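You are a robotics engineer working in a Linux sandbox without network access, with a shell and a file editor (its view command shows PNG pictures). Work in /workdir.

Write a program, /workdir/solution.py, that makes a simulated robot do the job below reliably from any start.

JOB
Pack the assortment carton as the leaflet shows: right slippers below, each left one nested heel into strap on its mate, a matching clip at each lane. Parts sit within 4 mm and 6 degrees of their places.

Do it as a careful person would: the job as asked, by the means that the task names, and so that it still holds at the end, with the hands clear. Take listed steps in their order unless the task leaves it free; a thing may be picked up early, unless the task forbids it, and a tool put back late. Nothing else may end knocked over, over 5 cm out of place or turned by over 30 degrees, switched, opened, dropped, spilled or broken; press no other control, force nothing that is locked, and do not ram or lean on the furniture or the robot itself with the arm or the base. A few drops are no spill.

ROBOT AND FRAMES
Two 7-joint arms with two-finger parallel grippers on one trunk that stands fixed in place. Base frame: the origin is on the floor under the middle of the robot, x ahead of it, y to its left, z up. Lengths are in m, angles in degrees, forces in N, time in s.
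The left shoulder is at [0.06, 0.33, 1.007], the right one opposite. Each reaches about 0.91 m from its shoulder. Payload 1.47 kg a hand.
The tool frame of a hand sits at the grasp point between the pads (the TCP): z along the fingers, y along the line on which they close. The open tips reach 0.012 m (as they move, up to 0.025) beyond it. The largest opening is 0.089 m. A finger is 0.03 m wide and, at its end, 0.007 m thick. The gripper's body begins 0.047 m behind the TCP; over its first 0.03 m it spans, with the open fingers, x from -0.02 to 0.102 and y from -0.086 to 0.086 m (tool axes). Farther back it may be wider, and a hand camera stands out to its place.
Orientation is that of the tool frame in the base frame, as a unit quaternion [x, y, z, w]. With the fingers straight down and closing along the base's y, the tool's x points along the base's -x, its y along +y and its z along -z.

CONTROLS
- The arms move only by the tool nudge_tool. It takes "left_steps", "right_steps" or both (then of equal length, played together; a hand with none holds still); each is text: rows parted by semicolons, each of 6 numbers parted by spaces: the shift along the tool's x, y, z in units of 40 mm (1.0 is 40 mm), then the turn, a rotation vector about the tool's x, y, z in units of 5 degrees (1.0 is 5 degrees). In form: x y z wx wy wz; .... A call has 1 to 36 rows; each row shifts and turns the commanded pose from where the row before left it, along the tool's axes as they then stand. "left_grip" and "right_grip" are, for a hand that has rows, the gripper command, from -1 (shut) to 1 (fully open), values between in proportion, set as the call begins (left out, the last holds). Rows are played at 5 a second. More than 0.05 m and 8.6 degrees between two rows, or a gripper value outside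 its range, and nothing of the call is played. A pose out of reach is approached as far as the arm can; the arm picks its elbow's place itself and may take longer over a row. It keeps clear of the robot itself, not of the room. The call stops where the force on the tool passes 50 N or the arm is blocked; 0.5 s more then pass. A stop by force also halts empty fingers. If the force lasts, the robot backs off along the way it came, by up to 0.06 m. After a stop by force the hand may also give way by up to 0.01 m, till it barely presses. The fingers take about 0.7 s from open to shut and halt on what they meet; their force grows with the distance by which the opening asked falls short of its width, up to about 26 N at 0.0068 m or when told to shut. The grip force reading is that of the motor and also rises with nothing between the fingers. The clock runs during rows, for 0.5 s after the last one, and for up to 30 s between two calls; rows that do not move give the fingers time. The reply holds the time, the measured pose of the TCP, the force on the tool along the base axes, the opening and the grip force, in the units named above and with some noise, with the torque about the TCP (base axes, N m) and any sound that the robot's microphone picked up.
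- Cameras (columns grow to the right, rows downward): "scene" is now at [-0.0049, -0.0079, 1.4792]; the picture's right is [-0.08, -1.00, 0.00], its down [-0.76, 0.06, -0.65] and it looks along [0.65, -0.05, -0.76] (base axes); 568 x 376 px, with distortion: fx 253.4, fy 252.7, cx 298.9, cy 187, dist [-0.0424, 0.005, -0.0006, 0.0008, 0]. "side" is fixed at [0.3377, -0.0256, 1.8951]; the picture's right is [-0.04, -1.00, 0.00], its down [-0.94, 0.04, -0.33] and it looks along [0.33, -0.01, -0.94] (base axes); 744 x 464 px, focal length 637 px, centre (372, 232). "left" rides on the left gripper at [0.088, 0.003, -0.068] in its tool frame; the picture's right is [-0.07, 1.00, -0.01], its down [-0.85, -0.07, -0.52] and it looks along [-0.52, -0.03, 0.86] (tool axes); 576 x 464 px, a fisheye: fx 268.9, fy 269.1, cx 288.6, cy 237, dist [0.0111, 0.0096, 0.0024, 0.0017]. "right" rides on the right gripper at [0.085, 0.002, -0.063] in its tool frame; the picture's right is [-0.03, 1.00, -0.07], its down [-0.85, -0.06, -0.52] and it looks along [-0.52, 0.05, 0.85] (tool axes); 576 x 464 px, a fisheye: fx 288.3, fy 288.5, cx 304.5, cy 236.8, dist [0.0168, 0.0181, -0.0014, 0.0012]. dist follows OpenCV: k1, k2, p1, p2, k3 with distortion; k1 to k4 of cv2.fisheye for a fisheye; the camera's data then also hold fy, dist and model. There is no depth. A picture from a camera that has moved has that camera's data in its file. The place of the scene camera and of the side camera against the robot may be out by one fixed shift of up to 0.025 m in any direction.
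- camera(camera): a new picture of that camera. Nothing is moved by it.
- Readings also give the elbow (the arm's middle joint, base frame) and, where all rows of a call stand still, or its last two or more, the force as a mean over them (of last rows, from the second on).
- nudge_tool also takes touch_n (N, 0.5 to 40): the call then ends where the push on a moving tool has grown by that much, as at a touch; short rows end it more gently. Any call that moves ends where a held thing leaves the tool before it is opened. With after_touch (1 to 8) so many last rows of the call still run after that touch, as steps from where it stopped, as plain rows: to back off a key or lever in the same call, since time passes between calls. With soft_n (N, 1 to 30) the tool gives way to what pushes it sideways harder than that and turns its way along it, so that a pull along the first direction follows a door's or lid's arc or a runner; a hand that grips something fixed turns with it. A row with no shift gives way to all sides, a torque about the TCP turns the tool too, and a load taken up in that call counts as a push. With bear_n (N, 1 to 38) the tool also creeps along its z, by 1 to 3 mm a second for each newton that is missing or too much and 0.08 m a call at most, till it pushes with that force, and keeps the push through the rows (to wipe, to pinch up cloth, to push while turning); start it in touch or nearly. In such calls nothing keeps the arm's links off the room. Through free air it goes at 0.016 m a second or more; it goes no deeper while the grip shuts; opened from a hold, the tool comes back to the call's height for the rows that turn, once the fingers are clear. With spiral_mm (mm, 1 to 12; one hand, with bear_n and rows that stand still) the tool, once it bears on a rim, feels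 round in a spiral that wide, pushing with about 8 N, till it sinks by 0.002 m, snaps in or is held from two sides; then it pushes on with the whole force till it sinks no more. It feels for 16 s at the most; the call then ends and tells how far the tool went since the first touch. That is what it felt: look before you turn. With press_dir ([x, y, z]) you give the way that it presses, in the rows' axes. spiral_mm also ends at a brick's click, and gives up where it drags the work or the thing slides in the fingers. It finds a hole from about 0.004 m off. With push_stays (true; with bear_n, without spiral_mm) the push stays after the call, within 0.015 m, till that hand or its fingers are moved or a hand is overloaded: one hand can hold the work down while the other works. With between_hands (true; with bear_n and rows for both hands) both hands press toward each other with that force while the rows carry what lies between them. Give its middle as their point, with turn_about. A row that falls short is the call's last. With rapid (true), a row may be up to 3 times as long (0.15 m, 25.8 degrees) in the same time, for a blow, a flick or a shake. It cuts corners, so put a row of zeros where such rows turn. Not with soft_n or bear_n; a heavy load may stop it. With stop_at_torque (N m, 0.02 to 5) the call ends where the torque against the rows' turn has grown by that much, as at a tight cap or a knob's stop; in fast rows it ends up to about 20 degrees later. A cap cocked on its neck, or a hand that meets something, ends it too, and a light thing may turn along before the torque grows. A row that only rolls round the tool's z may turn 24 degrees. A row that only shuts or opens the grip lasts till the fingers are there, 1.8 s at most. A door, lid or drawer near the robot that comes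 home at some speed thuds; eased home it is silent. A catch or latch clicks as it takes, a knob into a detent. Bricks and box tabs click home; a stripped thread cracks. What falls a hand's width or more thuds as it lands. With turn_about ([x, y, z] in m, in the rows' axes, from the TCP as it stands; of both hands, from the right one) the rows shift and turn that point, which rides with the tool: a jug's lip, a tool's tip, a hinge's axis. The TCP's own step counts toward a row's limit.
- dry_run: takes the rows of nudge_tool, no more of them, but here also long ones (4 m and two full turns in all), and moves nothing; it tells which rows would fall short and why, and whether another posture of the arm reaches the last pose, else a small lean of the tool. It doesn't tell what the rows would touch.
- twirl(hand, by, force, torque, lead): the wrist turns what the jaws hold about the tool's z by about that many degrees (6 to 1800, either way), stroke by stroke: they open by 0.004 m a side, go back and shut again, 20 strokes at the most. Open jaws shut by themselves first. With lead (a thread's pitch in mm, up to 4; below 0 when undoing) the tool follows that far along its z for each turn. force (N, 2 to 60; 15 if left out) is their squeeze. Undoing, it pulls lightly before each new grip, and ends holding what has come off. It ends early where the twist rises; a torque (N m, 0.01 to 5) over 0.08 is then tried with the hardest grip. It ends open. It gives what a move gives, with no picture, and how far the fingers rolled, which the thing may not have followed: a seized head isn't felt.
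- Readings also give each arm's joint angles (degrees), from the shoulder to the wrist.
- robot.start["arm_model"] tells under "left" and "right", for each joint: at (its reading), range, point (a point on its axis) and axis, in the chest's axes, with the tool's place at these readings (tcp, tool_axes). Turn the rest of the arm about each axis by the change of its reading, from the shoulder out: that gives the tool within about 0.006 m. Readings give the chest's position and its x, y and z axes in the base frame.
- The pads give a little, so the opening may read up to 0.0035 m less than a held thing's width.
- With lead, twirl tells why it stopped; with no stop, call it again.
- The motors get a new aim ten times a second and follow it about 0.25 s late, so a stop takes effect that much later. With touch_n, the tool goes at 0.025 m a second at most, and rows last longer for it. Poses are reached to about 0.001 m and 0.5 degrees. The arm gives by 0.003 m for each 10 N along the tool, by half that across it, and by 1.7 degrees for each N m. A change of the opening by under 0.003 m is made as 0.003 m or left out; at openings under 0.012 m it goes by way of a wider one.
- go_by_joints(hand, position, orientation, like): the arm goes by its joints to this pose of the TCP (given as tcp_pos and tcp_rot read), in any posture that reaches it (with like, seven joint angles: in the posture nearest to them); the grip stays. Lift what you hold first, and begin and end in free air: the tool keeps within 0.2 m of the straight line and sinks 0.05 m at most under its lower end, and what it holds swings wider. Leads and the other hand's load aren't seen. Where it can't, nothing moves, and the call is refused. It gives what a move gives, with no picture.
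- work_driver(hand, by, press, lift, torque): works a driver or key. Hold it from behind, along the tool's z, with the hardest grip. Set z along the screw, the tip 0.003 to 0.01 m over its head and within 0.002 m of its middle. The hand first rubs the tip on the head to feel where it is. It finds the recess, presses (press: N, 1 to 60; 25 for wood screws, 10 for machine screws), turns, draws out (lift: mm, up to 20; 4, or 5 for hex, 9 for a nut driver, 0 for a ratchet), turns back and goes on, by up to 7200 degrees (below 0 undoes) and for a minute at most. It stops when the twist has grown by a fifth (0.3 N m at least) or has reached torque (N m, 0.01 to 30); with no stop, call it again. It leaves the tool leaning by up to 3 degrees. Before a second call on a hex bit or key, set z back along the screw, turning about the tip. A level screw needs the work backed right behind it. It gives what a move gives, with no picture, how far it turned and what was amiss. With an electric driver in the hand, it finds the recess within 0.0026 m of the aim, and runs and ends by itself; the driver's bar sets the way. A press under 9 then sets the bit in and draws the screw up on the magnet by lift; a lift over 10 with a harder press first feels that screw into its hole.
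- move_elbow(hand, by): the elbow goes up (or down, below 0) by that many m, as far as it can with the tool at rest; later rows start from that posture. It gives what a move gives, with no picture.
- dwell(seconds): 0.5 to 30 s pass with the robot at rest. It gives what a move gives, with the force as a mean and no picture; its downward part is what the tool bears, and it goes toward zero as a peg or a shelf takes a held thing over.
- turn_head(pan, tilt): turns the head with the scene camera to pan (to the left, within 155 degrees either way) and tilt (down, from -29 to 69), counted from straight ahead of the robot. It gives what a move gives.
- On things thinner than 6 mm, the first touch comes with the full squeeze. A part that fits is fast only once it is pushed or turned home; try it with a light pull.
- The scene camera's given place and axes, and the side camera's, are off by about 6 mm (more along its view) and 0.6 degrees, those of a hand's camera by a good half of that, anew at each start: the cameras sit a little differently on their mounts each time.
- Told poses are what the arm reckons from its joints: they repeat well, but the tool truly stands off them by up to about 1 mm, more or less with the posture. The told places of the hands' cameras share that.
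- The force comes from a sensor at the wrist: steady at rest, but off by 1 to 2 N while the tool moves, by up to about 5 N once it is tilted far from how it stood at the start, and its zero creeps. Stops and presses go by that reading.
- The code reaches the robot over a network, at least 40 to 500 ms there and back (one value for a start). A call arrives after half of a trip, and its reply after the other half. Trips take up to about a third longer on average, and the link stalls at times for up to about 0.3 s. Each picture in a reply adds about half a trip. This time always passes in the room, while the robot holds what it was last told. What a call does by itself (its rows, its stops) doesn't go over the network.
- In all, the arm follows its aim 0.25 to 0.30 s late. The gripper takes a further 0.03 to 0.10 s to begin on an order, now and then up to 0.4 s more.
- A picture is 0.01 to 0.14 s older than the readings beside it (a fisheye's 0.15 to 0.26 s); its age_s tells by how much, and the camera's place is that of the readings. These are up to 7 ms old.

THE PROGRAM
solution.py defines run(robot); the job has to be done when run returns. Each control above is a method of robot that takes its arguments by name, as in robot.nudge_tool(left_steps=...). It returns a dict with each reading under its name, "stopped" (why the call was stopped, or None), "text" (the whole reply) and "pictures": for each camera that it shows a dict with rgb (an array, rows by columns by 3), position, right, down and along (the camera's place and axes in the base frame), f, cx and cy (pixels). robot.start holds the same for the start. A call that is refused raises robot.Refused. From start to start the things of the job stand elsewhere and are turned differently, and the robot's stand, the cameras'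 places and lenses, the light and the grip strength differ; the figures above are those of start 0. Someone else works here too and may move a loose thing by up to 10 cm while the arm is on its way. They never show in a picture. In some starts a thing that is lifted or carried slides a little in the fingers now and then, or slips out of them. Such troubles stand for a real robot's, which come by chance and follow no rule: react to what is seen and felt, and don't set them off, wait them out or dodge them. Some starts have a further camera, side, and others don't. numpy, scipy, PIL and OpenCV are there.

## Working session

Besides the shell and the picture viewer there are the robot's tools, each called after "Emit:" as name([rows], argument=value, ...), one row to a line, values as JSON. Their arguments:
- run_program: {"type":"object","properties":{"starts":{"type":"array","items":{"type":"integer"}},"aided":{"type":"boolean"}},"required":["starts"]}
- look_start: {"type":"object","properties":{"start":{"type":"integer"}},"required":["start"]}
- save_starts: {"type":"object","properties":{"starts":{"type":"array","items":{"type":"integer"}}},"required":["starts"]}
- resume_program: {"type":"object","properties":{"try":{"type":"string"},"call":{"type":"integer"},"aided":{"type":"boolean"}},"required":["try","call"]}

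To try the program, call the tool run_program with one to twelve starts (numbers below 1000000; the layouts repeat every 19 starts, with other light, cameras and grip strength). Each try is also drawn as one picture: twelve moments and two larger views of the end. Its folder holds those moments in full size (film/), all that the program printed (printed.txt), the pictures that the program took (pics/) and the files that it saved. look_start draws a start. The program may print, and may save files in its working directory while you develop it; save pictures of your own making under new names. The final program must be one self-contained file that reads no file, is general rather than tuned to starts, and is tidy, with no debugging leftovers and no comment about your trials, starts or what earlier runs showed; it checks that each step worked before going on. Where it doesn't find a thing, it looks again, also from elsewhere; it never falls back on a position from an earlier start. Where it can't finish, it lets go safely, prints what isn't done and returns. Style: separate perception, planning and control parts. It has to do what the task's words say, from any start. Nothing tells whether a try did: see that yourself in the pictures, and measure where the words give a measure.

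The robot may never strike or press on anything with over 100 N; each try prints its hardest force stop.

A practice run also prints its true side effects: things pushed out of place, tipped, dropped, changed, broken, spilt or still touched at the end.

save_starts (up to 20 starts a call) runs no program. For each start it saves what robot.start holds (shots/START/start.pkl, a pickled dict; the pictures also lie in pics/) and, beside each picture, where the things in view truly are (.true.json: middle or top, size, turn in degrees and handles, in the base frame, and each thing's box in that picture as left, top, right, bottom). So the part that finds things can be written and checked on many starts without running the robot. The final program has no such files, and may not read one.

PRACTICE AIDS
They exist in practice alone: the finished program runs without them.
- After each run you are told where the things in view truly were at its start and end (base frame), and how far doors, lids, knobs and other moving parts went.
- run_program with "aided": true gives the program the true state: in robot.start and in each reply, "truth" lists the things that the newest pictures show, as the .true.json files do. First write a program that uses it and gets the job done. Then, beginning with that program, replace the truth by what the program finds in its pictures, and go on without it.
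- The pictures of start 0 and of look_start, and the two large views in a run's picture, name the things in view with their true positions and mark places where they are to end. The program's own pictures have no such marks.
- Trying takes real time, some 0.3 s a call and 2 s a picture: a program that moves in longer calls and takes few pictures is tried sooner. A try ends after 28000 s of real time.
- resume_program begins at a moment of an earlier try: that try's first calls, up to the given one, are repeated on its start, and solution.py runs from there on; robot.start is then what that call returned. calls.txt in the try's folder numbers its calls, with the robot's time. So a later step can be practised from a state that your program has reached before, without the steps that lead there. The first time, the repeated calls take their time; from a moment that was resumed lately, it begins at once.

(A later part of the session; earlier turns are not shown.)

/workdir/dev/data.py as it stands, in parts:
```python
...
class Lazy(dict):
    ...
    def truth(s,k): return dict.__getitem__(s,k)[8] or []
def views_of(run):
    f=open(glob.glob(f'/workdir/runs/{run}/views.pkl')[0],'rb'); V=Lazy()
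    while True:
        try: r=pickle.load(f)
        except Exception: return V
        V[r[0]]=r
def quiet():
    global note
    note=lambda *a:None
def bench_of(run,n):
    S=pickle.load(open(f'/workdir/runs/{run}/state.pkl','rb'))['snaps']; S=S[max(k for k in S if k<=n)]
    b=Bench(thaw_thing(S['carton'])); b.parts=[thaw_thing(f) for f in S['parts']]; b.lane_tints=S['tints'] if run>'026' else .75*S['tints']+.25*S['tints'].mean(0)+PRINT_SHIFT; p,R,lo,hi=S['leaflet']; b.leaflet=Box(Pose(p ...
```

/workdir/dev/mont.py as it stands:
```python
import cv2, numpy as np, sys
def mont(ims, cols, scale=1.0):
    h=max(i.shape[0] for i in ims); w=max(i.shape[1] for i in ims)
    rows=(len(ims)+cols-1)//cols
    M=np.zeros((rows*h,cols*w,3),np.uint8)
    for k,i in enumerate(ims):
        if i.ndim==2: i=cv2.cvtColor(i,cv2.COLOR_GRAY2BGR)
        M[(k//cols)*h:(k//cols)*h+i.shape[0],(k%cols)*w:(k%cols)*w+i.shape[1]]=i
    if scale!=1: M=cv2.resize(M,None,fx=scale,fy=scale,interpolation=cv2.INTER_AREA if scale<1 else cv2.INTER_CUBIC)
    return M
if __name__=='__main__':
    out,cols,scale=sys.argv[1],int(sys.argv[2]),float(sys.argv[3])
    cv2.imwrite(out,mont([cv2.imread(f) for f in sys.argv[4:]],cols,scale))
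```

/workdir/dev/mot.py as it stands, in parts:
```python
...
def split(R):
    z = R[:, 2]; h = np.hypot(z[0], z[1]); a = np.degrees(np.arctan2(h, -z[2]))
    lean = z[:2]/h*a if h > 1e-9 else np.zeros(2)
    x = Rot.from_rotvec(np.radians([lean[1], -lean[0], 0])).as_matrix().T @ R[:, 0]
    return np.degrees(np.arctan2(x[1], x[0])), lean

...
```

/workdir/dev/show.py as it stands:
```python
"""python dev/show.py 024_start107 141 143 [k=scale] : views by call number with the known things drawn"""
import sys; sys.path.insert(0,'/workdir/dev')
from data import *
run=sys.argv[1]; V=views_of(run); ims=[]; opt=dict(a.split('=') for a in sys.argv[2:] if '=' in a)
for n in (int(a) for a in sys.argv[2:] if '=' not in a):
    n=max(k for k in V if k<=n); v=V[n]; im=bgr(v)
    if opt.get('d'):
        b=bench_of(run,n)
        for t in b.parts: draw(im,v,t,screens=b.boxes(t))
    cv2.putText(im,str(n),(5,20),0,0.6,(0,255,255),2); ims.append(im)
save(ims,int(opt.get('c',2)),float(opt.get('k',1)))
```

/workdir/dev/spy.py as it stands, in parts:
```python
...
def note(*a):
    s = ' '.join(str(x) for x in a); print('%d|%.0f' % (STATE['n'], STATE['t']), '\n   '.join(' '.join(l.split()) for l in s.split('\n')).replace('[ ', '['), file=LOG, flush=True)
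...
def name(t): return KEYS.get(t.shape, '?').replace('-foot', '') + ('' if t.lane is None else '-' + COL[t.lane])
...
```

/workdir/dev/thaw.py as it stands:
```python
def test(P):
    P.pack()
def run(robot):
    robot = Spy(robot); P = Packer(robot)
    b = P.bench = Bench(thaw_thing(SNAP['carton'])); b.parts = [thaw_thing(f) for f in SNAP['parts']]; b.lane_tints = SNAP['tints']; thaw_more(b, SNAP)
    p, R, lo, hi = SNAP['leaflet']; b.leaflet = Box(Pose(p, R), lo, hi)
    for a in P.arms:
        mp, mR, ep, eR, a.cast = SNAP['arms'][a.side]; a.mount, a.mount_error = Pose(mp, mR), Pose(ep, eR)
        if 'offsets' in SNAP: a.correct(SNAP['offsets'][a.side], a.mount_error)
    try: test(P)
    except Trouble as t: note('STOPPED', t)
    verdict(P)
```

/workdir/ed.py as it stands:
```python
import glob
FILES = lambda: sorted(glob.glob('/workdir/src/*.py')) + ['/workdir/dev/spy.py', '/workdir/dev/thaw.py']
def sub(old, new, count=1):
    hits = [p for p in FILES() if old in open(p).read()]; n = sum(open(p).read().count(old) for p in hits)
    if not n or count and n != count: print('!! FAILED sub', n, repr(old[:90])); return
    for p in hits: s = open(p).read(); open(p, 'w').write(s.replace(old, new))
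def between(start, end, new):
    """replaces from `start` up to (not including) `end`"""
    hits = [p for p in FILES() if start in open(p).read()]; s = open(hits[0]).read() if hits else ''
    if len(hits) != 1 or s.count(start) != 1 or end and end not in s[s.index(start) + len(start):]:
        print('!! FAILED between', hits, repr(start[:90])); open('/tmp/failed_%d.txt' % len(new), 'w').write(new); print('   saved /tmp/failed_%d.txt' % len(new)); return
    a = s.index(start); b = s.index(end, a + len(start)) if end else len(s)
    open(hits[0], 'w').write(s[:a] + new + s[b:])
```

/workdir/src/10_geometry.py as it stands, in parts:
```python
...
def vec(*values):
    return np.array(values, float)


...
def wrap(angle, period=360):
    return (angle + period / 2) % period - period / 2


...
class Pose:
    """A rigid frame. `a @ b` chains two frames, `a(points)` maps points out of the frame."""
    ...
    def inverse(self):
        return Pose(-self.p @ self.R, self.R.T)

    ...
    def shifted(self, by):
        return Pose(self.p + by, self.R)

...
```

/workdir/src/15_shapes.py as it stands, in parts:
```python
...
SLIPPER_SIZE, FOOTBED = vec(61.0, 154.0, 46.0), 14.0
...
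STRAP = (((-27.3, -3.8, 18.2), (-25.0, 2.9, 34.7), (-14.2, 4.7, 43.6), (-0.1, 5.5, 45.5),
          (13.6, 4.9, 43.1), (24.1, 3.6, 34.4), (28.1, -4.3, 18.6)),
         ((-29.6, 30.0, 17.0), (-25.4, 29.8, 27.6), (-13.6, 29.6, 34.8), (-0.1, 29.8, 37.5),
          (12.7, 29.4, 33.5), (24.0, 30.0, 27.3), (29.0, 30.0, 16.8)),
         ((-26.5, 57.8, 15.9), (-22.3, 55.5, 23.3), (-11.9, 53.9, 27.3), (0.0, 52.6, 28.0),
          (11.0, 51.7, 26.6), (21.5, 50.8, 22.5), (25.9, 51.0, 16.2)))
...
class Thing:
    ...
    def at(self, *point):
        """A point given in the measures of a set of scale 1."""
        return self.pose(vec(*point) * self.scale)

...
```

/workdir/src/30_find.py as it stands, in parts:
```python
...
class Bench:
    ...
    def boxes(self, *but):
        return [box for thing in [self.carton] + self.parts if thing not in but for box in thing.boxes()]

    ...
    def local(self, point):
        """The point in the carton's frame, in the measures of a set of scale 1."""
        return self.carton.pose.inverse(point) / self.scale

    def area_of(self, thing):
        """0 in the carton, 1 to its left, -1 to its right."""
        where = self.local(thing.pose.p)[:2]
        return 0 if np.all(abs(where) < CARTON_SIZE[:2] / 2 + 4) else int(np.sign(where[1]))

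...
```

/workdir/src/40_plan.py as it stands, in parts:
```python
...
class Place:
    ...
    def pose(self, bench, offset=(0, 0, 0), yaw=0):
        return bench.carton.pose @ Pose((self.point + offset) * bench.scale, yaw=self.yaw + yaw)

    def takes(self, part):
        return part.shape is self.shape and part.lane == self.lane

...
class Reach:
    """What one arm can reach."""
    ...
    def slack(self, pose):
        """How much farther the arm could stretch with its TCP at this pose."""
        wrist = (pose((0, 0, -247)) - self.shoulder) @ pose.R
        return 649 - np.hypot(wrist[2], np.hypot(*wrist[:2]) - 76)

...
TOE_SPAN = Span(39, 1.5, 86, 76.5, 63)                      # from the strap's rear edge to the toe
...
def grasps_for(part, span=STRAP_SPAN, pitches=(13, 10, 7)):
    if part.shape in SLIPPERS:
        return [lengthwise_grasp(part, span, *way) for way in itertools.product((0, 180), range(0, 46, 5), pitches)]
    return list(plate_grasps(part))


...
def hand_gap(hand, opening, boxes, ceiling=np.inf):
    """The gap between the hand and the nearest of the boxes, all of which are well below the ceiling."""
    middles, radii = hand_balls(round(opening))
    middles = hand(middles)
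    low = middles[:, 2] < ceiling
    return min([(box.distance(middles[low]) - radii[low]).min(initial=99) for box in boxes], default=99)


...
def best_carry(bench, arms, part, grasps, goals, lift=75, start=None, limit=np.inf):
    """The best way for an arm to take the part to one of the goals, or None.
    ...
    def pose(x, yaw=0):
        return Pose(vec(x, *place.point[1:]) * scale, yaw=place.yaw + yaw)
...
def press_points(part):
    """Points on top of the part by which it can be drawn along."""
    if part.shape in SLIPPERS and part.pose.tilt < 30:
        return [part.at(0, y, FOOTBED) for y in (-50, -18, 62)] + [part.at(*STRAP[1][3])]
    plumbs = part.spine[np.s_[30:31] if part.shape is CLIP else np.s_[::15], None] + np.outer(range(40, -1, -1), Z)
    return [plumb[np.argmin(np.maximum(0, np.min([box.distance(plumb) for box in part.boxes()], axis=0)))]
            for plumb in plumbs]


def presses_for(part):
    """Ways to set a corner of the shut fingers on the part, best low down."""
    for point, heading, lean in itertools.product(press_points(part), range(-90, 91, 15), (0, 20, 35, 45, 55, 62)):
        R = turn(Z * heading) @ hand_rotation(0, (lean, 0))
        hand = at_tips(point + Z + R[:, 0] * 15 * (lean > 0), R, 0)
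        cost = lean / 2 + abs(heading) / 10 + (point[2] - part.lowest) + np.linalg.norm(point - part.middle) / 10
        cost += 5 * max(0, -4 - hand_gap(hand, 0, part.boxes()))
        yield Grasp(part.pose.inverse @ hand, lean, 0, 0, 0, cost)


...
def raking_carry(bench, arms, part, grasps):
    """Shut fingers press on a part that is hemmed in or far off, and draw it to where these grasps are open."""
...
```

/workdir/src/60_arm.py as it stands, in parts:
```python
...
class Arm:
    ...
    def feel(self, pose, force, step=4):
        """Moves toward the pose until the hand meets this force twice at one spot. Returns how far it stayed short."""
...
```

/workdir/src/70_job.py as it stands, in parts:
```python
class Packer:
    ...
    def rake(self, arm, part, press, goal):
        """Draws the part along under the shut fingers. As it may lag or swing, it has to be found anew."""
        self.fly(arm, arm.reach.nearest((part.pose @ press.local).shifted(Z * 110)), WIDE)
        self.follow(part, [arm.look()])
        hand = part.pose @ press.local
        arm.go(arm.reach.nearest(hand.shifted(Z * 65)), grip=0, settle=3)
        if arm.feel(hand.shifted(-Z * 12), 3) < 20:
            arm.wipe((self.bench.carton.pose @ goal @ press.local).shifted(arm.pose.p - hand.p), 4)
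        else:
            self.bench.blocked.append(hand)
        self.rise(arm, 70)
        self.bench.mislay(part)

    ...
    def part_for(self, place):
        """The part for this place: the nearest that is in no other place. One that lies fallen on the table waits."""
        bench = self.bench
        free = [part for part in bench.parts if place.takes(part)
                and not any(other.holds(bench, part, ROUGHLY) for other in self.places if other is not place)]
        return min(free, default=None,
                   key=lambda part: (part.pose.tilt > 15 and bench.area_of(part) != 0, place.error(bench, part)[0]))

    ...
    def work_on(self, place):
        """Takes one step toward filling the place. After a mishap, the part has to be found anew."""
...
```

```bash
cd /workdir && ./sm; grep -n -A60 "== right slipper of lane 3" runs/038_start168/log.txt | cut -c1-150 | head -50
```

```text
# 155 533|1107 OK 0.92 real 1238s slides 4 |  
# 156 547|1132 OK 0.76 real 1291s slides 0 |  
# 159 605|1315 OK 0.57 real 1495s slides 4 |  
# 160 595|1284 OK 0.77 real 1457s slides 2 | 87 FEP TEXT; 95 FEP part is not where it s 
# 161 592|1226 OK 0.74 real 1391s slides 5 |  
# 162 737|1939 OK 0.57 real 2170s slides 2 | 149 RD MISS; 166 MD MISS; 184 LD MISS; 289 R3 part slipped out of fi; 350 R4 fingers did not find p; 422 L1 part slipped out of fi; 691 C2 MISS 
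# 163 753|2069 OK 0.63 real 2334s slides 8 | 230 R2 part slipped out of fi; 504 L3 fingers did not find p; 527 L3 part slipped out of fi; 614 L4 TEXT++++++++; 622 L4 slipper met on its way 
# 164 653|1486 OK 0.67 real 1658s slides 3 | 316 R3 fingers did not find p 
# 165 612|1438 OK 0.74 real 1638s slides 2 | 50  MISS 
# 166 708|1540 OK 0.60 real 1719s slides 7 | 566 C3 part slipped out of fi 
# 167 614|1270 OK 0.52 real 1460s slides 3 | 559 C3 MISS 
# 168 480|1341 FAIL 141.46 real 1536s slides 3 | 149 RD MISS; 168 MD MISS; 314 R3 fingers did not find p; 330 R3 no hand can take part+++++++ | BAD right-blue d469.3 a86.5; left-pink d565.8 a87.5; left-green d343.9 a91.5 (9)
156:306|626 == right slipper of lane 3
157-306|626 carry left put_slipper lean 40 w79 gcost 40 cost 49 [-62. -32. 63.] 180 t0
158-309|636 track right-blue 0.78 [-0.4 0.9 0. ] t0 T[-1.5 -2.1 -0.3] y0.4 t0
159-313|645 grip w64.4/0 [18. 79. -21. 42. -2. 24. 15.] twist 0 slack 10
160-314|647 TROUBLE the fingers did not find the part
161:315|649 == right slipper of lane 3
162-321|662 track left-white 0.83 [0.2 0.9 0. ] t0 T[-1.1 -2.3 -0.3] y-0.6 t0
163-321|662 cands right-blue
164-   0.84 [250. 361. 23.] t3 T[-1. -1.5 -0.3] y-0.3 t0
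165-   0.66 [68. 367. -4.] t176X T[168.4 77.3 -41.2] y160.4 t0
166-   0.53 [251. 362. -4.] t179 T[0.1 -1. -27.3] y177.9 t0
167-330|697 cands right-blue
168-   0.81 [250. 361. 23.] t3 T[-1.3 -1.5 -0.4] y-0.4 t0
169-   0.47 [251. 362. -4.] t179 T[-0.3 -1.4 -27.7] y177.4 t0
170-   0.32 [252. 364. 23.] t2 T[-1.1 -0.7 0.1] y179.6 t0
171-330|697 confirm right-blue 0.75 [249. 361. 23.] [0. 0. 1.] y179 T[-1.7 -1.5 0.1] y-0.6 t0 [57. 50. 13. 41.]
172:330|697 == right slipper of lane 3
173-330|697 TROUBLE no hand can take the part
174:331|726 == right slipper of lane 3
175-337|742 cands right-blue
176-   0.81 [250. 361. 23.] t3 T[-0.9 -1.7 0.1] y-0.5 t0
177-   0.51 [251. 361. -4.] t179 T[0.6 -1.2 -27.2] y178.1 t0
178-   0.37 [247. 364. -3.] t173 T[-0.8 -0.7 -27.3] y-3.3 t0
179-345|775 cands right-blue
180-   0.70 [250. 361. 23.] t2 T[-1.2 -1.5 -0.3] y-0.4 t0
181-   0.42 [251. 362. -4.] t179 T[-0.3 -1.2 -27.4] y177.7 t0
182-   0.31 [252. 357. 17.] t22X T[-1.6 7.1 3.7] y172.9 t0
183-345|775 confirm right-blue 0.68 [249. 361. 23.] [0. 0. 1.] y179 T[-1.5 -1.5 0.1] y-0.6 t0 [57. 50. 13. 41.]
184:345|775 == right slipper of lane 3
185-345|775 TROUBLE no hand can take the part
186:346|802 == right slipper of lane 3
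187-352|818 cands right-blue
188-   0.80 [250. 361. 23.] t3 T[-1. -1.7 -0.3] y-0.3 t0
189-   0.50 [251. 362. -4.] t178 T[0.4 -1.3 -27.7] y177.5 t0
190-   0.35 [252. 364. 23.] t1 T[-1.6 -0.5 0.2] y-179.9 t0
191-361|852 cands right-blue
192-   0.80 [250. 361. 23.] t2 T[-1.2 -1.5 0. ] y-0.4 t0
193-   0.47 [251. 362. -4.] t179 T[-0.3 -1.5 -27.8] y177.5 t0
194-   0.32 [251. 364. 23.] t2 T[-0.8 -0.7 0.1] y179.9 t0
195-361|852 confirm right-blue 0.77 [249. 361. 23.] [0. -0. 1.] y179 T[-1.6 -1.5 0.2] y-0.6 t0 [57. 50. 13. 41.]
196:361|852 == right slipper of lane 3
197-361|852 TROUBLE no hand can take the part
198:362|879 == right slipper of lane 3
199-368|894 cands right-blue
200-   0.81 [250. 361. 23.] t3 T[-0.8 -1.7 0. ] y-0.5 t0
201-   0.51 [250. 361. -3.] t179 T[0.4 -1. -27. ] y178.3 t0
202-377|929 cands right-blue
203-   0.68 [250. 361. 23.] t2 T[-1.1 -1.6 -0.4] y-0.3 t0
204-   0.43 [252. 362. -4.] t180 T[-0.5 -1.5 -27.7] y177.2 t0
205-377|929 confirm right-blue 0.66 [249. 361. 23.] [0. 0. 1.] y179 T[-1.5 -1.6 0.1] y-0.7 t0 [57. 50. 13. 41.]
```

```bash
cd /workdir && for r in 038_start162 038_start163 038_start164 037_start145 038_start160; do echo "--- $r"; grep -B3 -A14 "TROUBLE the fingers did not find\|TROUBLE the part is not" runs/$r/log.txt | grep -v "^   \|cands" | cut -c1-150 | head -9; done; python dev/show.py 038_start168 309 317 321 k=0.6 c=3; grep -n "TEXT" runs/038_start163/log.txt runs/038_start160/log.txt | cut -c1-260 | sed -n '1,2p;$p'; grep -A18 VERDICT runs/038_start155/log.txt | sort -k5 | awk '{print}' | grep -E "d3|a[45]"
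```

```text
--- 038_start162
343|884 carry right put_slipper lean 0 w52 gcost 2 cost 4 [-20. -110. 4.] -90 t0
345|889 track right-white 0.78 [0.2 0.1 -0. ] t0 T[-0.4 -0.7 -0.4] y0.3 t0
349|900 grip w40.0/0 [-6. 44. -6. 86. -6. 53. 18.] twist -11 slack 94
350|902 TROUBLE the fingers did not find the part
351|905 == right slipper of lane 4
357|919 track left-green 0.73 [0. 0. -0.] t0 T[-0.6 -1.4 -0.3] y-0.1 t0
357|919 track left-blue 0.75 [-0.2 -0. -0. ] t0 T[-0.6 -0.5 -0.3] y-0.5 t0
357|919 track clip-green 0.76 [-0.4 -0.3 -0. ] t0 T[-0.7 0.4 0.2] y0.2 t0
366|959 confirm right-white 0.83 [-35. -523. 23.] [-0. -0. 1.] y-23 T[-0.1 -0.4 0. ] y0.6 t0 [21. 23. 31. 3.]
--- 038_start163
496|1320 carry left nest_slipper lean 0 w50 gcost 0 cost 2 [-32. -36. 20.] 90 t0
499|1330 track left-blue 0.80 [0.1 0. -0. ] t0 T[0.1 -1.8 0.4] y0.1 t0
503|1341 grip w38.7/0 [15. 66. -10. 48. -4. 67. 5.] twist -0 slack 13
504|1343 TROUBLE the fingers did not find the part
505|1345 == left slipper of lane 3
519|1397 confirm left-blue 0.80 [146. 412. 23.] [0. 0. 1.] y172 T[0.5 -1.3 0.7] y-0.4 t0 [46. 35. 1. 29.]
519|1397 == left slipper of lane 3
519|1397 carry left put_slipper lean 20 w74 gcost 20 cost 32 [5. 42. 59.] 180 t0
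521|1420 track left-blue 0.77 [-0. 0.3 -0. ] t0 T[0.6 -1.6 0.7] y-0.3 t0
--- 038_start164
307|701 carry right put_slipper lean 10 w51 gcost 12 cost 24 [-30. -36. 14.] -90 t8
311|710 track right-blue 0.58 [0.2 0.3 0. ] t0 T[-0.9 -1.4 0.1] y-0.2 t0
315|720 grip w40.0/0 [-18. 39. 8. 95. 12. 40. -27.] twist 15 slack 127
316|722 TROUBLE the fingers did not find the part
317|724 == right slipper of lane 3
323|738 track clip-white 0.80 [-0.1 0.4 -0. ] t0 -
323|738 track clip-green 0.74 [-0.1 0.5 -0. ] t0 T[-0.1 -0.6 0.6] y-0.6 t0
332|775 confirm right-blue 0.67 [-113. -409. 23.] [0. -0. 1.] y-176 T[-0.4 -0.5 0.5] y0.5 t0 [54. 39. 6. 36.]
332|775 == right slipper of lane 3
--- 037_start145
739|1618 carry right nest_slipper lean 0 w52 gcost 0 cost 0 [-33. -109. 21.] 90 t0
741|1639 track left-white 0.79 [0.2 0. 0. ] t0 T[0.6 -0.6 0.5] y0.8 t0
745|1649 grip w40.5/0 [0. 42. -2. 88. -15. 50. 8.] twist 6 slack 104
746|1651 TROUBLE the fingers did not find the part
747|1652 == left slipper of lane 4
762|1700 confirm left-white 0.80 [-124. -447. 23.] [-0. -0. 1.] y-4 T[0.7 -0.2 0.5] y0.1 t0 [17. 18. 29. 4.]
762|1700 == left slipper of lane 4
765|1726 unwound [-0.1 0.1 0.3] [-20. 12. -1. 98. 0. 70. -1.]
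765|1726 carry right nest_slipper lean 0 w52 gcost 0 cost 0 [-33. -109. 21.] 90 t0
--- 038_start160
88|206 felt [2.5 6.1 0.2] [1. -0.4 -4.4] 1 False F [0.2 0.7 0.3]
95|218 carton 0.89 [-1.1 -0.8 0. ] -0.33
95|218 track piece 0.26 [0.9 -4.7 -0. ] t0 T[-0. 1.1 -0.2] y3.0 t0
95|218 TROUBLE the part is not where it should be
95|218 == far end piece
109|265 confirm piece 0.79 [32. -1. 27.] [-0. -0. 1.] y-90 T[0.2 -0.1 -0.1] y0.4 t0 True
109|265 == far end piece
119|310 felt [0.3 -3.5 -1.6] [0.4 0.2 -0. ] 1 True F [-2. 0.4 1.5]
125|321 carton 0.86 [1.7 -1.3 0. ] 0.38
runs/038_start163/log.txt:351:614|1684 TEXT left hand out of reach, approached as far as the arm can: row 4 (row 4: the arm is stretched; short by 0.003 m and 2.0 degrees) [48. 72. -22. 24. 18. 79. 127.]
runs/038_start163/log.txt:352:615|1685 TEXT left hand out of reach, approached as far as the arm can: row 1 (row 1: the arm is stretched; short by 0.003 m and 2.0 degrees) [48. 72. -22. 24. 18. 79. 127.]
runs/038_start160/log.txt:35:87|205 TEXT right hand out of reach, approached as far as the arm can: row 8 (row 8: the arm is stretched; short by 0.003 m and 2.0 degrees) [29. 78. -19. 23. 10. 83. 110.]
   left-pink [2.5 1.8 0.1] d3.1 a0.4
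   right-white [2.5 -1.9 0.9] d3.2 a0.6
   left-blue [3. 1.3 0.1] d3.3 a1.4
   left-white [3.5 -0.9 0.1] d3.7 a0.4
```

View /workdir/v/a.png

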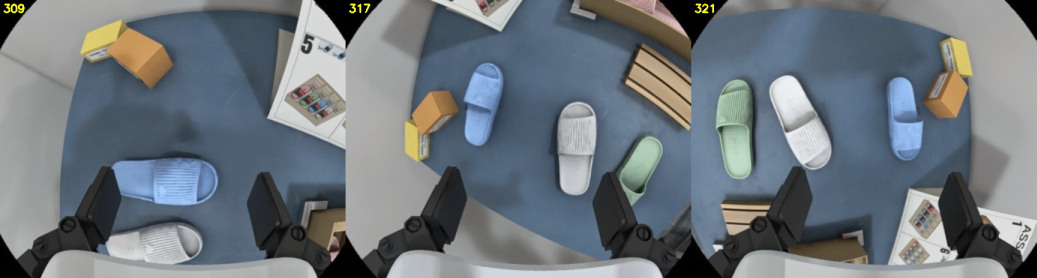

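```bash
cd /workdir/dev && python finals.py '038*' && cat > t39.py <<'E'
"""displacements behind empty grips"""
from data import *
import re
for d in sorted(glob.glob('/workdir/runs/03*')):
    run=d.split('/')[-1]
    try: L=open(d+'/log.txt').read()
    except: continue
    ms=list(re.finditer(r'(\d+)\|\d+ track (\S+) [^\n]*\n(?:[^\n]*\n){0,2}(\d+)\|\d+ TROUBLE the (fingers|part is not)',L))
    if not ms: continue
    V=views_of(run)
    for m in ms:
        n=int(m[1]); k=m[2].split('-'); f=lambda T:[t for t in T if all((w+'-foot' if w in('left','right') else w) in t['name'] for w in k)]
        try: a=f(V.truth(n)); b=f(V.truth(min(x for x in V if x>int(m[3]))))
        except: continue
        if len(a)==len(b)==1:
            dd=(vec(*b[0]['centre'])-a[0]['centre'])*1e3
            if np.linalg.norm(dd)>15: print(run,n,m[2],(vec(*a[0]['centre'])*1e3).round()[:2],dd.round(),wrap(b[0]['yaw']-a[0]['yaw']))
E
python t39.py; cd ..; sed -n 1,207p src/15_shapes.py | grep -v "^$" | head -60
```

```text
right 44 mean [ 0.3 -0.4  0.   1.5  1.   0. ] sd [1.1 1.2 0.  0.7 1.4 0. ] min [-2.  -2.7 -0.   0.5 -2.6  0. ] max [2.7 2.6 0.  2.9 4.  0. ]
  worst d [[2.7, -1.2, 2.9, 1561.0], [1.9, -2.1, 2.9, 1603.0], [-0.3, -2.7, 2.7, 1631.0], [-0.2, 2.6, 2.6, 1620.0]] yaw [[4.0, 1560.0], [4.0, 1632.0], [2.9, 1663.0], [2.9, 1650.0], [2.8, 1670.0]]
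left 44 mean [-0.2 -0.3 -0.1  1.5 -0.6  0. ] sd [0.9 1.2 0.5 0.6 0.9 0.1] min [-2.5 -2.4 -0.9  0.4 -2.1  0. ] max [1.3 2.2 0.6 3.  1.  1. ]
  worst d [[-2.1, -2.2, 3.0, 1641.0], [-0.1, -2.4, 2.6, 1562.0], [-2.5, -0.2, 2.5, 1671.0], [-1.3, -2.0, 2.4, 1602.0]] yaw [[-2.1, 1652.0], [-2.1, 1650.0], [-2.1, 1660.0], [-2.0, 1630.0], [-2.0, 1561.0]]
clip 33 mean [-0.8 -0.1 -0.   1.4 -0.1  0. ] sd [0.6 1.  0.5 0.6 0.4 0. ] min [-2.2 -1.9 -0.7  0.4 -0.8  0. ] max [0.4 2.  1.1 2.7 0.9 0. ]
  worst d [[-1.7, 2.0, 2.7, 1610.0], [-2.2, -1.3, 2.6, 1650.0], [-1.9, -0.2, 2.2, 1630.0], [0.0, -1.9, 2.2, 1632.0]] yaw [[0.9, 1592.0], [0.8, 1671.0], [0.8, 1670.0], [-0.8, 1550.0], [-0.8, 1551.0]]
031_start124 329 right-white [ 649. -509.] [-14. -62.   0.] 3.0
031_start130 176 right-pink [603. 343.] [ 2. 94.  0.] 1.0
032_start19 316 right-blue [ 723. -505.] [-19. -55.   0.] -1.0
033_start137 213 right-green [ 894. -395.] [  7. -85.   0.] 5.0
034_start146 179 right-pink [613. 289.] [-27. -64.   0.] 1.0
034_start148 243 right-blue [ 629. -454.] [-10. -29.   0.] 1.0
034_start149 211 right-green [ 883. -495.] [-69.  22.   0.] 6.0
034_start150 418 left-green [ 524. -501.] [-10. -88.   0.] 4.0
034_start152 277 right-blue [ 723. -505.] [ 61. -61.   0.] 2.0
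034_start154 430 left-blue [684. 285.] [-46. -26.   0.] -1.0
037_start145 741 left-white [ 681. -422.] [-82.  14.   0.] -4.0
038_start162 345 right-white [ 649. -509.] [-16. -84.   0.] 2.0
038_start163 499 left-blue [770. 280.] [84. 38.  0.] 0.0
038_start164 311 right-blue [ 675. -378.] [-62.   8.   0.] -4.0
038_start168 309 right-blue [900. 263.] [82. -8.  0.] -1.0
# ======================================================================================================
# The parts
# ======================================================================================================
CARTON_SIZE, WALL, FLOOR = vec(280.1, 297.6, 68.5), 3.3, 4.0
END_PIECE_SIZE, GROOVE = vec(290.0, 15.3, 46.0), 9.3
DIVIDER_SIZE = vec(260.0, 3.0, 57.0)
SLIPPER_SIZE, FOOTBED = vec(61.0, 154.0, 46.0), 14.0
CLIP_SIZE, CLIP_SEAT = vec(32.0, 10.0, 25.0), 52.5  # the seat is the height of its underside on the carton's wall
LANE_PITCH = 73.4
RACK_FLOOR = 5.0
STRAP_REAR, STRAP_MIDDLE, STRAP_FRONT = 3.4, 29.7, 53.5
NEST = 21.0  # a nested slipper's underside, on the rim of its mate's sole
# A right slipper with its toe toward +y: the sole's outline, its wall as (inset, height at the heel, height at
# the toe), and the strap's arches at the rear, in the middle and at the front.
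SOLE = ((0.1, -77.4), (16.6, -72.2), (24.7, -54.4), (26.0, -25.2), (29.4, 4.7), (29.9, 34.9),
        (24.0, 58.2), (11.0, 71.8), (-3.1, 75.3), (-18.2, 70.5), (-27.9, 55.6), (-30.3, 29.7),
        (-27.6, 0.2), (-23.7, -28.0), (-24.7, -54.5), (-16.7, -72.5))
SOLE_WALL = ((4.8, 0.4, 2.4), (0.2, 2.9, 4.1), (0.0, 14.1, 11.5), (0.5, 17.2, 15.3))
STRAP = (((-27.3, -3.8, 18.2), (-25.0, 2.9, 34.7), (-14.2, 4.7, 43.6), (-0.1, 5.5, 45.5),
          (13.6, 4.9, 43.1), (24.1, 3.6, 34.4), (28.1, -4.3, 18.6)),
         ((-29.6, 30.0, 17.0), (-25.4, 29.8, 27.6), (-13.6, 29.6, 34.8), (-0.1, 29.8, 37.5),
          (12.7, 29.4, 33.5), (24.0, 30.0, 27.3), (29.0, 30.0, 16.8)),
         ((-26.5, 57.8, 15.9), (-22.3, 55.5, 23.3), (-11.9, 53.9, 27.3), (0.0, 52.6, 28.0),
          (11.0, 51.7, 26.6), (21.5, 50.8, 22.5), (25.9, 51.0, 16.2)))
def dotted(line, spacing=3.0):
    """Evenly spaced points along a polyline, with its direction at each."""
    line = np.asarray(line, float)
    steps = np.diff(line, axis=0)
    length = np.r_[0, np.cumsum(np.linalg.norm(steps, axis=1))]
    count = max(1, int(length[-1] / spacing))
    at = (np.arange(count) + 0.5) * length[-1] / count
    index = np.searchsorted(length, at) - 1
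    directions = unit(steps[index])
    return line[index] + directions * (at - length[index])[:, None], directions
def closed(loop):
    return np.concatenate([loop, loop[:1]])
def corners(size):
    return np.array(list(itertools.product((-0.5, 0.5), (-0.5, 0.5), (0, 1)))) * size
def top_loop(size):
    """The top face's edge, anticlockwise."""
    return closed(vec((-0.5, -0.5, 1), (0.5, -0.5, 1), (0.5, 0.5, 1), (-0.5, 0.5, 1)) * size)
class Shape:
    """The edges by which a thing is seen. Its origin is the middle of its underside.
    plan: level loops that are searched for. If `lit`, they bound a top face that is lighter than what is beside it.
    solids: convex point sets whose joint silhouette shows. creases: (line, direction from which it shows).
    """
    def __init__(self, size, plan, lit=False, solids=(), creases=(), period=180, spacing=3.0):
        self.size, self.lit, self.solids, self.period, self.spacing = size, lit, solids, period, spacing
        self.plan = [np.concatenate(part) for part in zip(*(dotted(loop, spacing) for loop in plan))]
        self.creases = [dotted(line, spacing) + (facing,) for line, facing in creases]
    def squashed(self, share, centre, axis):
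        """The shape as it looks when it is squeezed along the axis to that share of its size."""
        def squash(points):
            return points + (share - 1) * np.outer((points - centre) @ axis, axis)
        shape = copy.copy(self)
        shape.solids = [squash(points) for points in self.solids]
        shape.creases = [(squash(points), *rest) for points, *rest in self.creases]
        return shape
    def block_edges(self, eye):
        """The edges of a block that has fallen over: those of all its faces that show."""
```

```bash
cd /workdir && python - <<'E'
import sys; sys.path.insert(0,'/workdir')
from ed import *
sub("""        return [part.at(0, y, FOOTBED) for y in (-50, -18, 62)] + [part.at(*STRAP[1][3])]
""","""        footbed = [(0, 62), *itertools.product((0, -13, 13, -22, 22), (-50, -18))]
        return [part.at(x, y, FOOTBED) for x, y in footbed] + [part.at(*STRAP[1][3])]
""")
sub('''    """Ways to set a corner of the shut fingers on the part, best low down."""
''','''    """Ways to set a corner of the shut fingers on the part, best low down and on its middle line."""
''')
sub("""        cost += 5 * max(0, -4 - hand_gap(hand, 0, part.boxes()))
""","""        cost += np.hypot(*(part.spine - point).T[:2]).min() + 5 * max(0, -4 - hand_gap(hand, 0, part.boxes()))
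""")
E
cd dev; cat > t40.py <<'E'
from data import *
import time
quiet()
class A:
    def __init__(s,sign): s.reach=Reach(sign); s.sign=sign; s.side='LR'[sign<0]
arms=[A(-1),A(1)]
for dx in (-40,-30,-20,-12,-8,-4,0):
    b=bench_of('038_start168',330); p=[p for p in b.parts if name(p)=='right-blue'][0]; p.pose=Pose(np.r_[p.pose.p[:2],b.table],yaw=p.pose.yaw).shifted(X*dx); t=time.time()
    c=raking_carry(b,arms,p,grasps_for(p)+grasps_for(p,TOE_SPAN))
    print(p.pose.p,c and (c.grasp.lean,c.grasp.local(vec(-15,0,24)).round(),round(c.cost),round(c.arm.reach.slack(p.pose@c.grasp.local)),((b.carton.pose@c.goal).p-p.pose.p).round()),'%.0fs'%(time.time()-t))
E
python t40.py; cat ../resume
```

```text
[940.2 253.5 742.5] (55, array([  0., -19.,  16.]), 154, 7, array([-45.,  78.,   0.])) 3s
[950.2 253.5 742.5] (55, array([ 14., -19.,  16.]), 172, 10, array([-45.,  78.,   0.])) 3s
[960.2 253.5 742.5] (55, array([ 23., -19.,  16.]), 182, 8, array([-78.,  45.,   0.])) 3s
[968.2 253.5 742.5] None 2s
[972.2 253.5 742.5] None 2s
[976.2 253.5 742.5] None 2s
[980.2 253.5 742.5] None 2s
#!/bin/bash
# ./resume runs/013_start17 172 [extra.py]  -> solution.py that goes on from that snapshot (extra may redefine test(P))
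cd /workdir
python - "$1" "$2" > /tmp/res.py <<'PY'
import pickle, sys, base64
S = pickle.load(open(sys.argv[1] + '/state.pkl', 'rb'))['snaps']; n = int(sys.argv[2])
k = max(k for k in S if k <= n)
if sys.argv[1] < 'runs/026': t = S[k]['tints']; S[k]['tints'] = .75*t + .25*t.mean(0) + (-.03, .04)
print('import base64\nSNAP = pickle.loads(base64.b64decode(%r)); STATE["n"] = %d' % (base64.b64encode(pickle.dumps(S[k])), n))
PY
./build dev "/tmp/res.py dev/thaw.py $3"
```

```bash
cd /workdir && python - <<'E'
import sys; sys.path.insert(0,'/workdir')
from ed import *
sub("""        if arm.feel(hand.shifted(-Z * 12), 3) < 20:
""","""        if arm.feel(hand.shifted(Z * 8), 3) < 2.5:
            arm.feel(hand.shifted(-Z * 12), 3)
""")
E
cat dev/thaw.py; grep -n "== right slipper of lane 3" runs/038_start156/log.txt | head -1
cat > dev/ex20.py <<'E'
def test(P):
    b=P.bench; p=[p for p in b.parts if name(p)=='right-blue'][0]
    for dx in range(44,20,-2):
        c=best_carry(b,P.arms,p,list(presses_for(p)),[(0,b.carton.pose.inverse@Pose(p.pose.p+X*dx,yaw=182))],0)
        if c: break
    note('outward',dx); P.rake(c.arm,p,c.grasp,c.goal)
    place=[q for q in P.places if q.takes(p)][0]
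    for _ in range(6):
        note('==',place.name); P.work_on(place)
        q=P.part_for(place)
        if q: note('now',q.pose.p,q.pose.yaw)
        if q and not b.area_of(q): break
E
```

```text
def test(P):
    P.pack()
def run(robot):
    robot = Spy(robot); P = Packer(robot)
    b = P.bench = Bench(thaw_thing(SNAP['carton'])); b.parts = [thaw_thing(f) for f in SNAP['parts']]; b.lane_tints = SNAP['tints']; thaw_more(b, SNAP)
    p, R, lo, hi = SNAP['leaflet']; b.leaflet = Box(Pose(p, R), lo, hi)
    for a in P.arms:
        mp, mR, ep, eR, a.cast = SNAP['arms'][a.side]; a.mount, a.mount_error = Pose(mp, mR), Pose(ep, eR)
        if 'offsets' in SNAP: a.correct(SNAP['offsets'][a.side], a.mount_error)
    try: test(P)
    except Trouble as t: note('STOPPED', t)
    verdict(P)
137:280|588 == right slipper of lane 3
```

```bash
cd /workdir && ./resume runs/038_start156 280 dev/ex20.py
```

```text
2419 solution.py
```

Emit:
resume_program(try="runs/038_start156", call=280, aided=true)

```text
start 156: the program ran to its end; ended at 953 s after 113 calls; force stops 0; side effects: none; picture: runs/039_start156/film.png
truly, at the start (base frame, m): slotted end piece middle [0.666, -0.21, 0.768], turned 0.0 degrees; slotted end piece middle [0.658, -0.27, 0.768], turned 0.0 degrees; card divider middle [0.711, 0.243, 0.778], turned -166.0 degrees; card divider middle [0.718, 0.218, 0.778], turned -166.0 degrees; card divider middle [0.724, 0.192, 0.778], turned -166.0 degrees; small pink right-foot slipper middle [0.75, 0.373, 0.768], turned 166.0 degrees; small pink left-foot slipper middle [0.557, 0.359, 0.768], turned 12.0 degrees; pink size clip middle [0.553, -0.309, 0.757], turned 2.0 degrees; small green right-foot slipper middle [0.894,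 -0.395, 0.768], turned 25.0 degrees; small green left-foot slipper middle [0.766, -0.438, 0.768], turned -21.0 degrees; green size clip middle [0.648, -0.324, 0.757], turned 6.0 degrees; small blue right-foot slipper middle [0.929, 0.38, 0.768], turned 170.0 degrees; small blue left-foot slipper middle [0.556, -0.463, 0.768], turned 6.0 degrees; blue size clip middle [0.79, -0.336, 0.757], turned 29.0 degrees; small white right-foot slipper middle [0.655, -0.441, 0.768], turned 6.0 degrees; small white left-foot slipper middle [0.643, 0.372, 0.768], turned -14.0 degrees
truly, at the end (base frame, m): slotted end piece middle [0.821, -0.029, 0.772], turned -90.0 degrees; slotted end piece middle [0.566, -0.028, 0.772], turned 90.0 degrees; card divider middle [0.694, 0.044, 0.777], turned 180.0 degrees; card divider middle [0.694, -0.028, 0.777], turned 180.0 degrees; card divider middle [0.694, -0.101, 0.777], turned -180.0 degrees; small pink right-foot slipper middle [0.723, 0.082, 0.772], turned -88.0 degrees; small pink left-foot slipper middle [0.557, 0.359, 0.768], turned 12.0 degrees; pink size clip middle [0.553, -0.309, 0.757], turned 2.0 degrees; small green right-foot slipper middle [0.724, 0.009, 0.772], turned -88.0 degrees; small green left-foot slipper middle [0.766, -0.438, 0.768], turned -21.0 degrees; green size clip middle [0.648, -0.324, 0.757], turned 6.0 degrees; small blue right-foot slipper middle [0.634, -0.057, 0.828], turned 179.0 degrees; small blue left-foot slipper middle [0.556, -0.463, 0.768], turned 6.0 degrees; blue size clip middle [0.79, -0.336, 0.757], turned 29.0 degrees; small white right-foot slipper middle [0.655, -0.441, 0.768], turned 6.0 degrees; small white left-foot slipper middle [0.643, 0.372, 0.768], turned -14.0 degrees
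```

```bash
cd /workdir && grep -v "^   \|cands" runs/039_start156/log.txt | cut -c1-150 | head -24
```

```text
284|591 outward 38
286|599 track right-blue 0.78 [0.8 0.8 0. ] t0 T[-1. -1.9 1.3] y-0.4 t0
290|608 felt [11.4 -0.6 -5. ] [-0. 0.2 0.2] 1 True F [-1.3 0.1 0.2]
292|613 == right slipper of lane 3
295|620 unwound [0.3 0.8 0.6] [-3. 12. -20. 99. 4. 70. -4.]
309|668 confirm right-blue 0.67 [265. 410. 23.] [-0. -0. 1.] y179 T[-0.8 -1.2 1.4] y0.0 t0 [45. 31. 6. 26.]
309|668 now [955.2 377.9 743.8] 178.97532595565428
309|668 == right slipper of lane 3
312|695 unwound [0.2 0.2 1. ] [-1. 12. -22. 99. 5. 70. -4.]
312|695 carry left rake lean 55 w0 gcost 66 cost 177 [185. 451. -0.] 179 t0
314|705 track right-blue 0.79 [-0. 0.2 0. ] t0 T[-0.8 -1.4 1.4] y-0.1 t0
318|713 felt [10.2 0.5 -6.3] [0.1 0. -0.1] 1 True F [-1.2 0. 0.1]
320|721 == right slipper of lane 3
323|728 unwound [0.7 0.8 1.1] [-3. 12. -20. 99. 4. 70. -4.]
337|775 confirm right-blue 0.68 [261. 415. 23.] [0. -0. 1.] y178 T[-0.5 -1.9 1.3] y0.4 t0 [45. 30. 7. 25.]
337|775 now [951.4 383.1 743.9] 177.5532858642992
337|775 == right slipper of lane 3
340|801 unwound [0.3 0.4 0.8] [-2. 13. -22. 98. 5. 70. -4.]
340|801 carry left rake lean 55 w0 gcost 56 cost 157 [169. 412. -0.] 177 t0
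343|812 track right-blue 0.79 [0.4 -0. 0. ] t0 T[-0.9 -1.9 1.3] y0.4 t0
347|820 felt [7.5 0.2 -5.6] [0. 0.3 -0.1] 1 True F [-1.8 -0.2 0.5]
349|827 == right slipper of lane 3
352|833 unwound [0.1 0.7 0.5] [-2. 12. -20. 98. 4. 70. -4.]
366|880 confirm right-blue 0.68 [197. 418. 23.] [0. -0. 1.] y-180 T[-0.6 -1.9 1.4] y-0.4 t0 [45. 31. 6. 26.]
```

```bash
cd /workdir && python - <<'E'
import sys; sys.path.insert(0,'/workdir')
from ed import *
sub("(0, -13, 13, -22, 22)","(0, -12, 12, -17, 17, -22, 22)")
E
./build dev
```

```text
2393 solution.py
```

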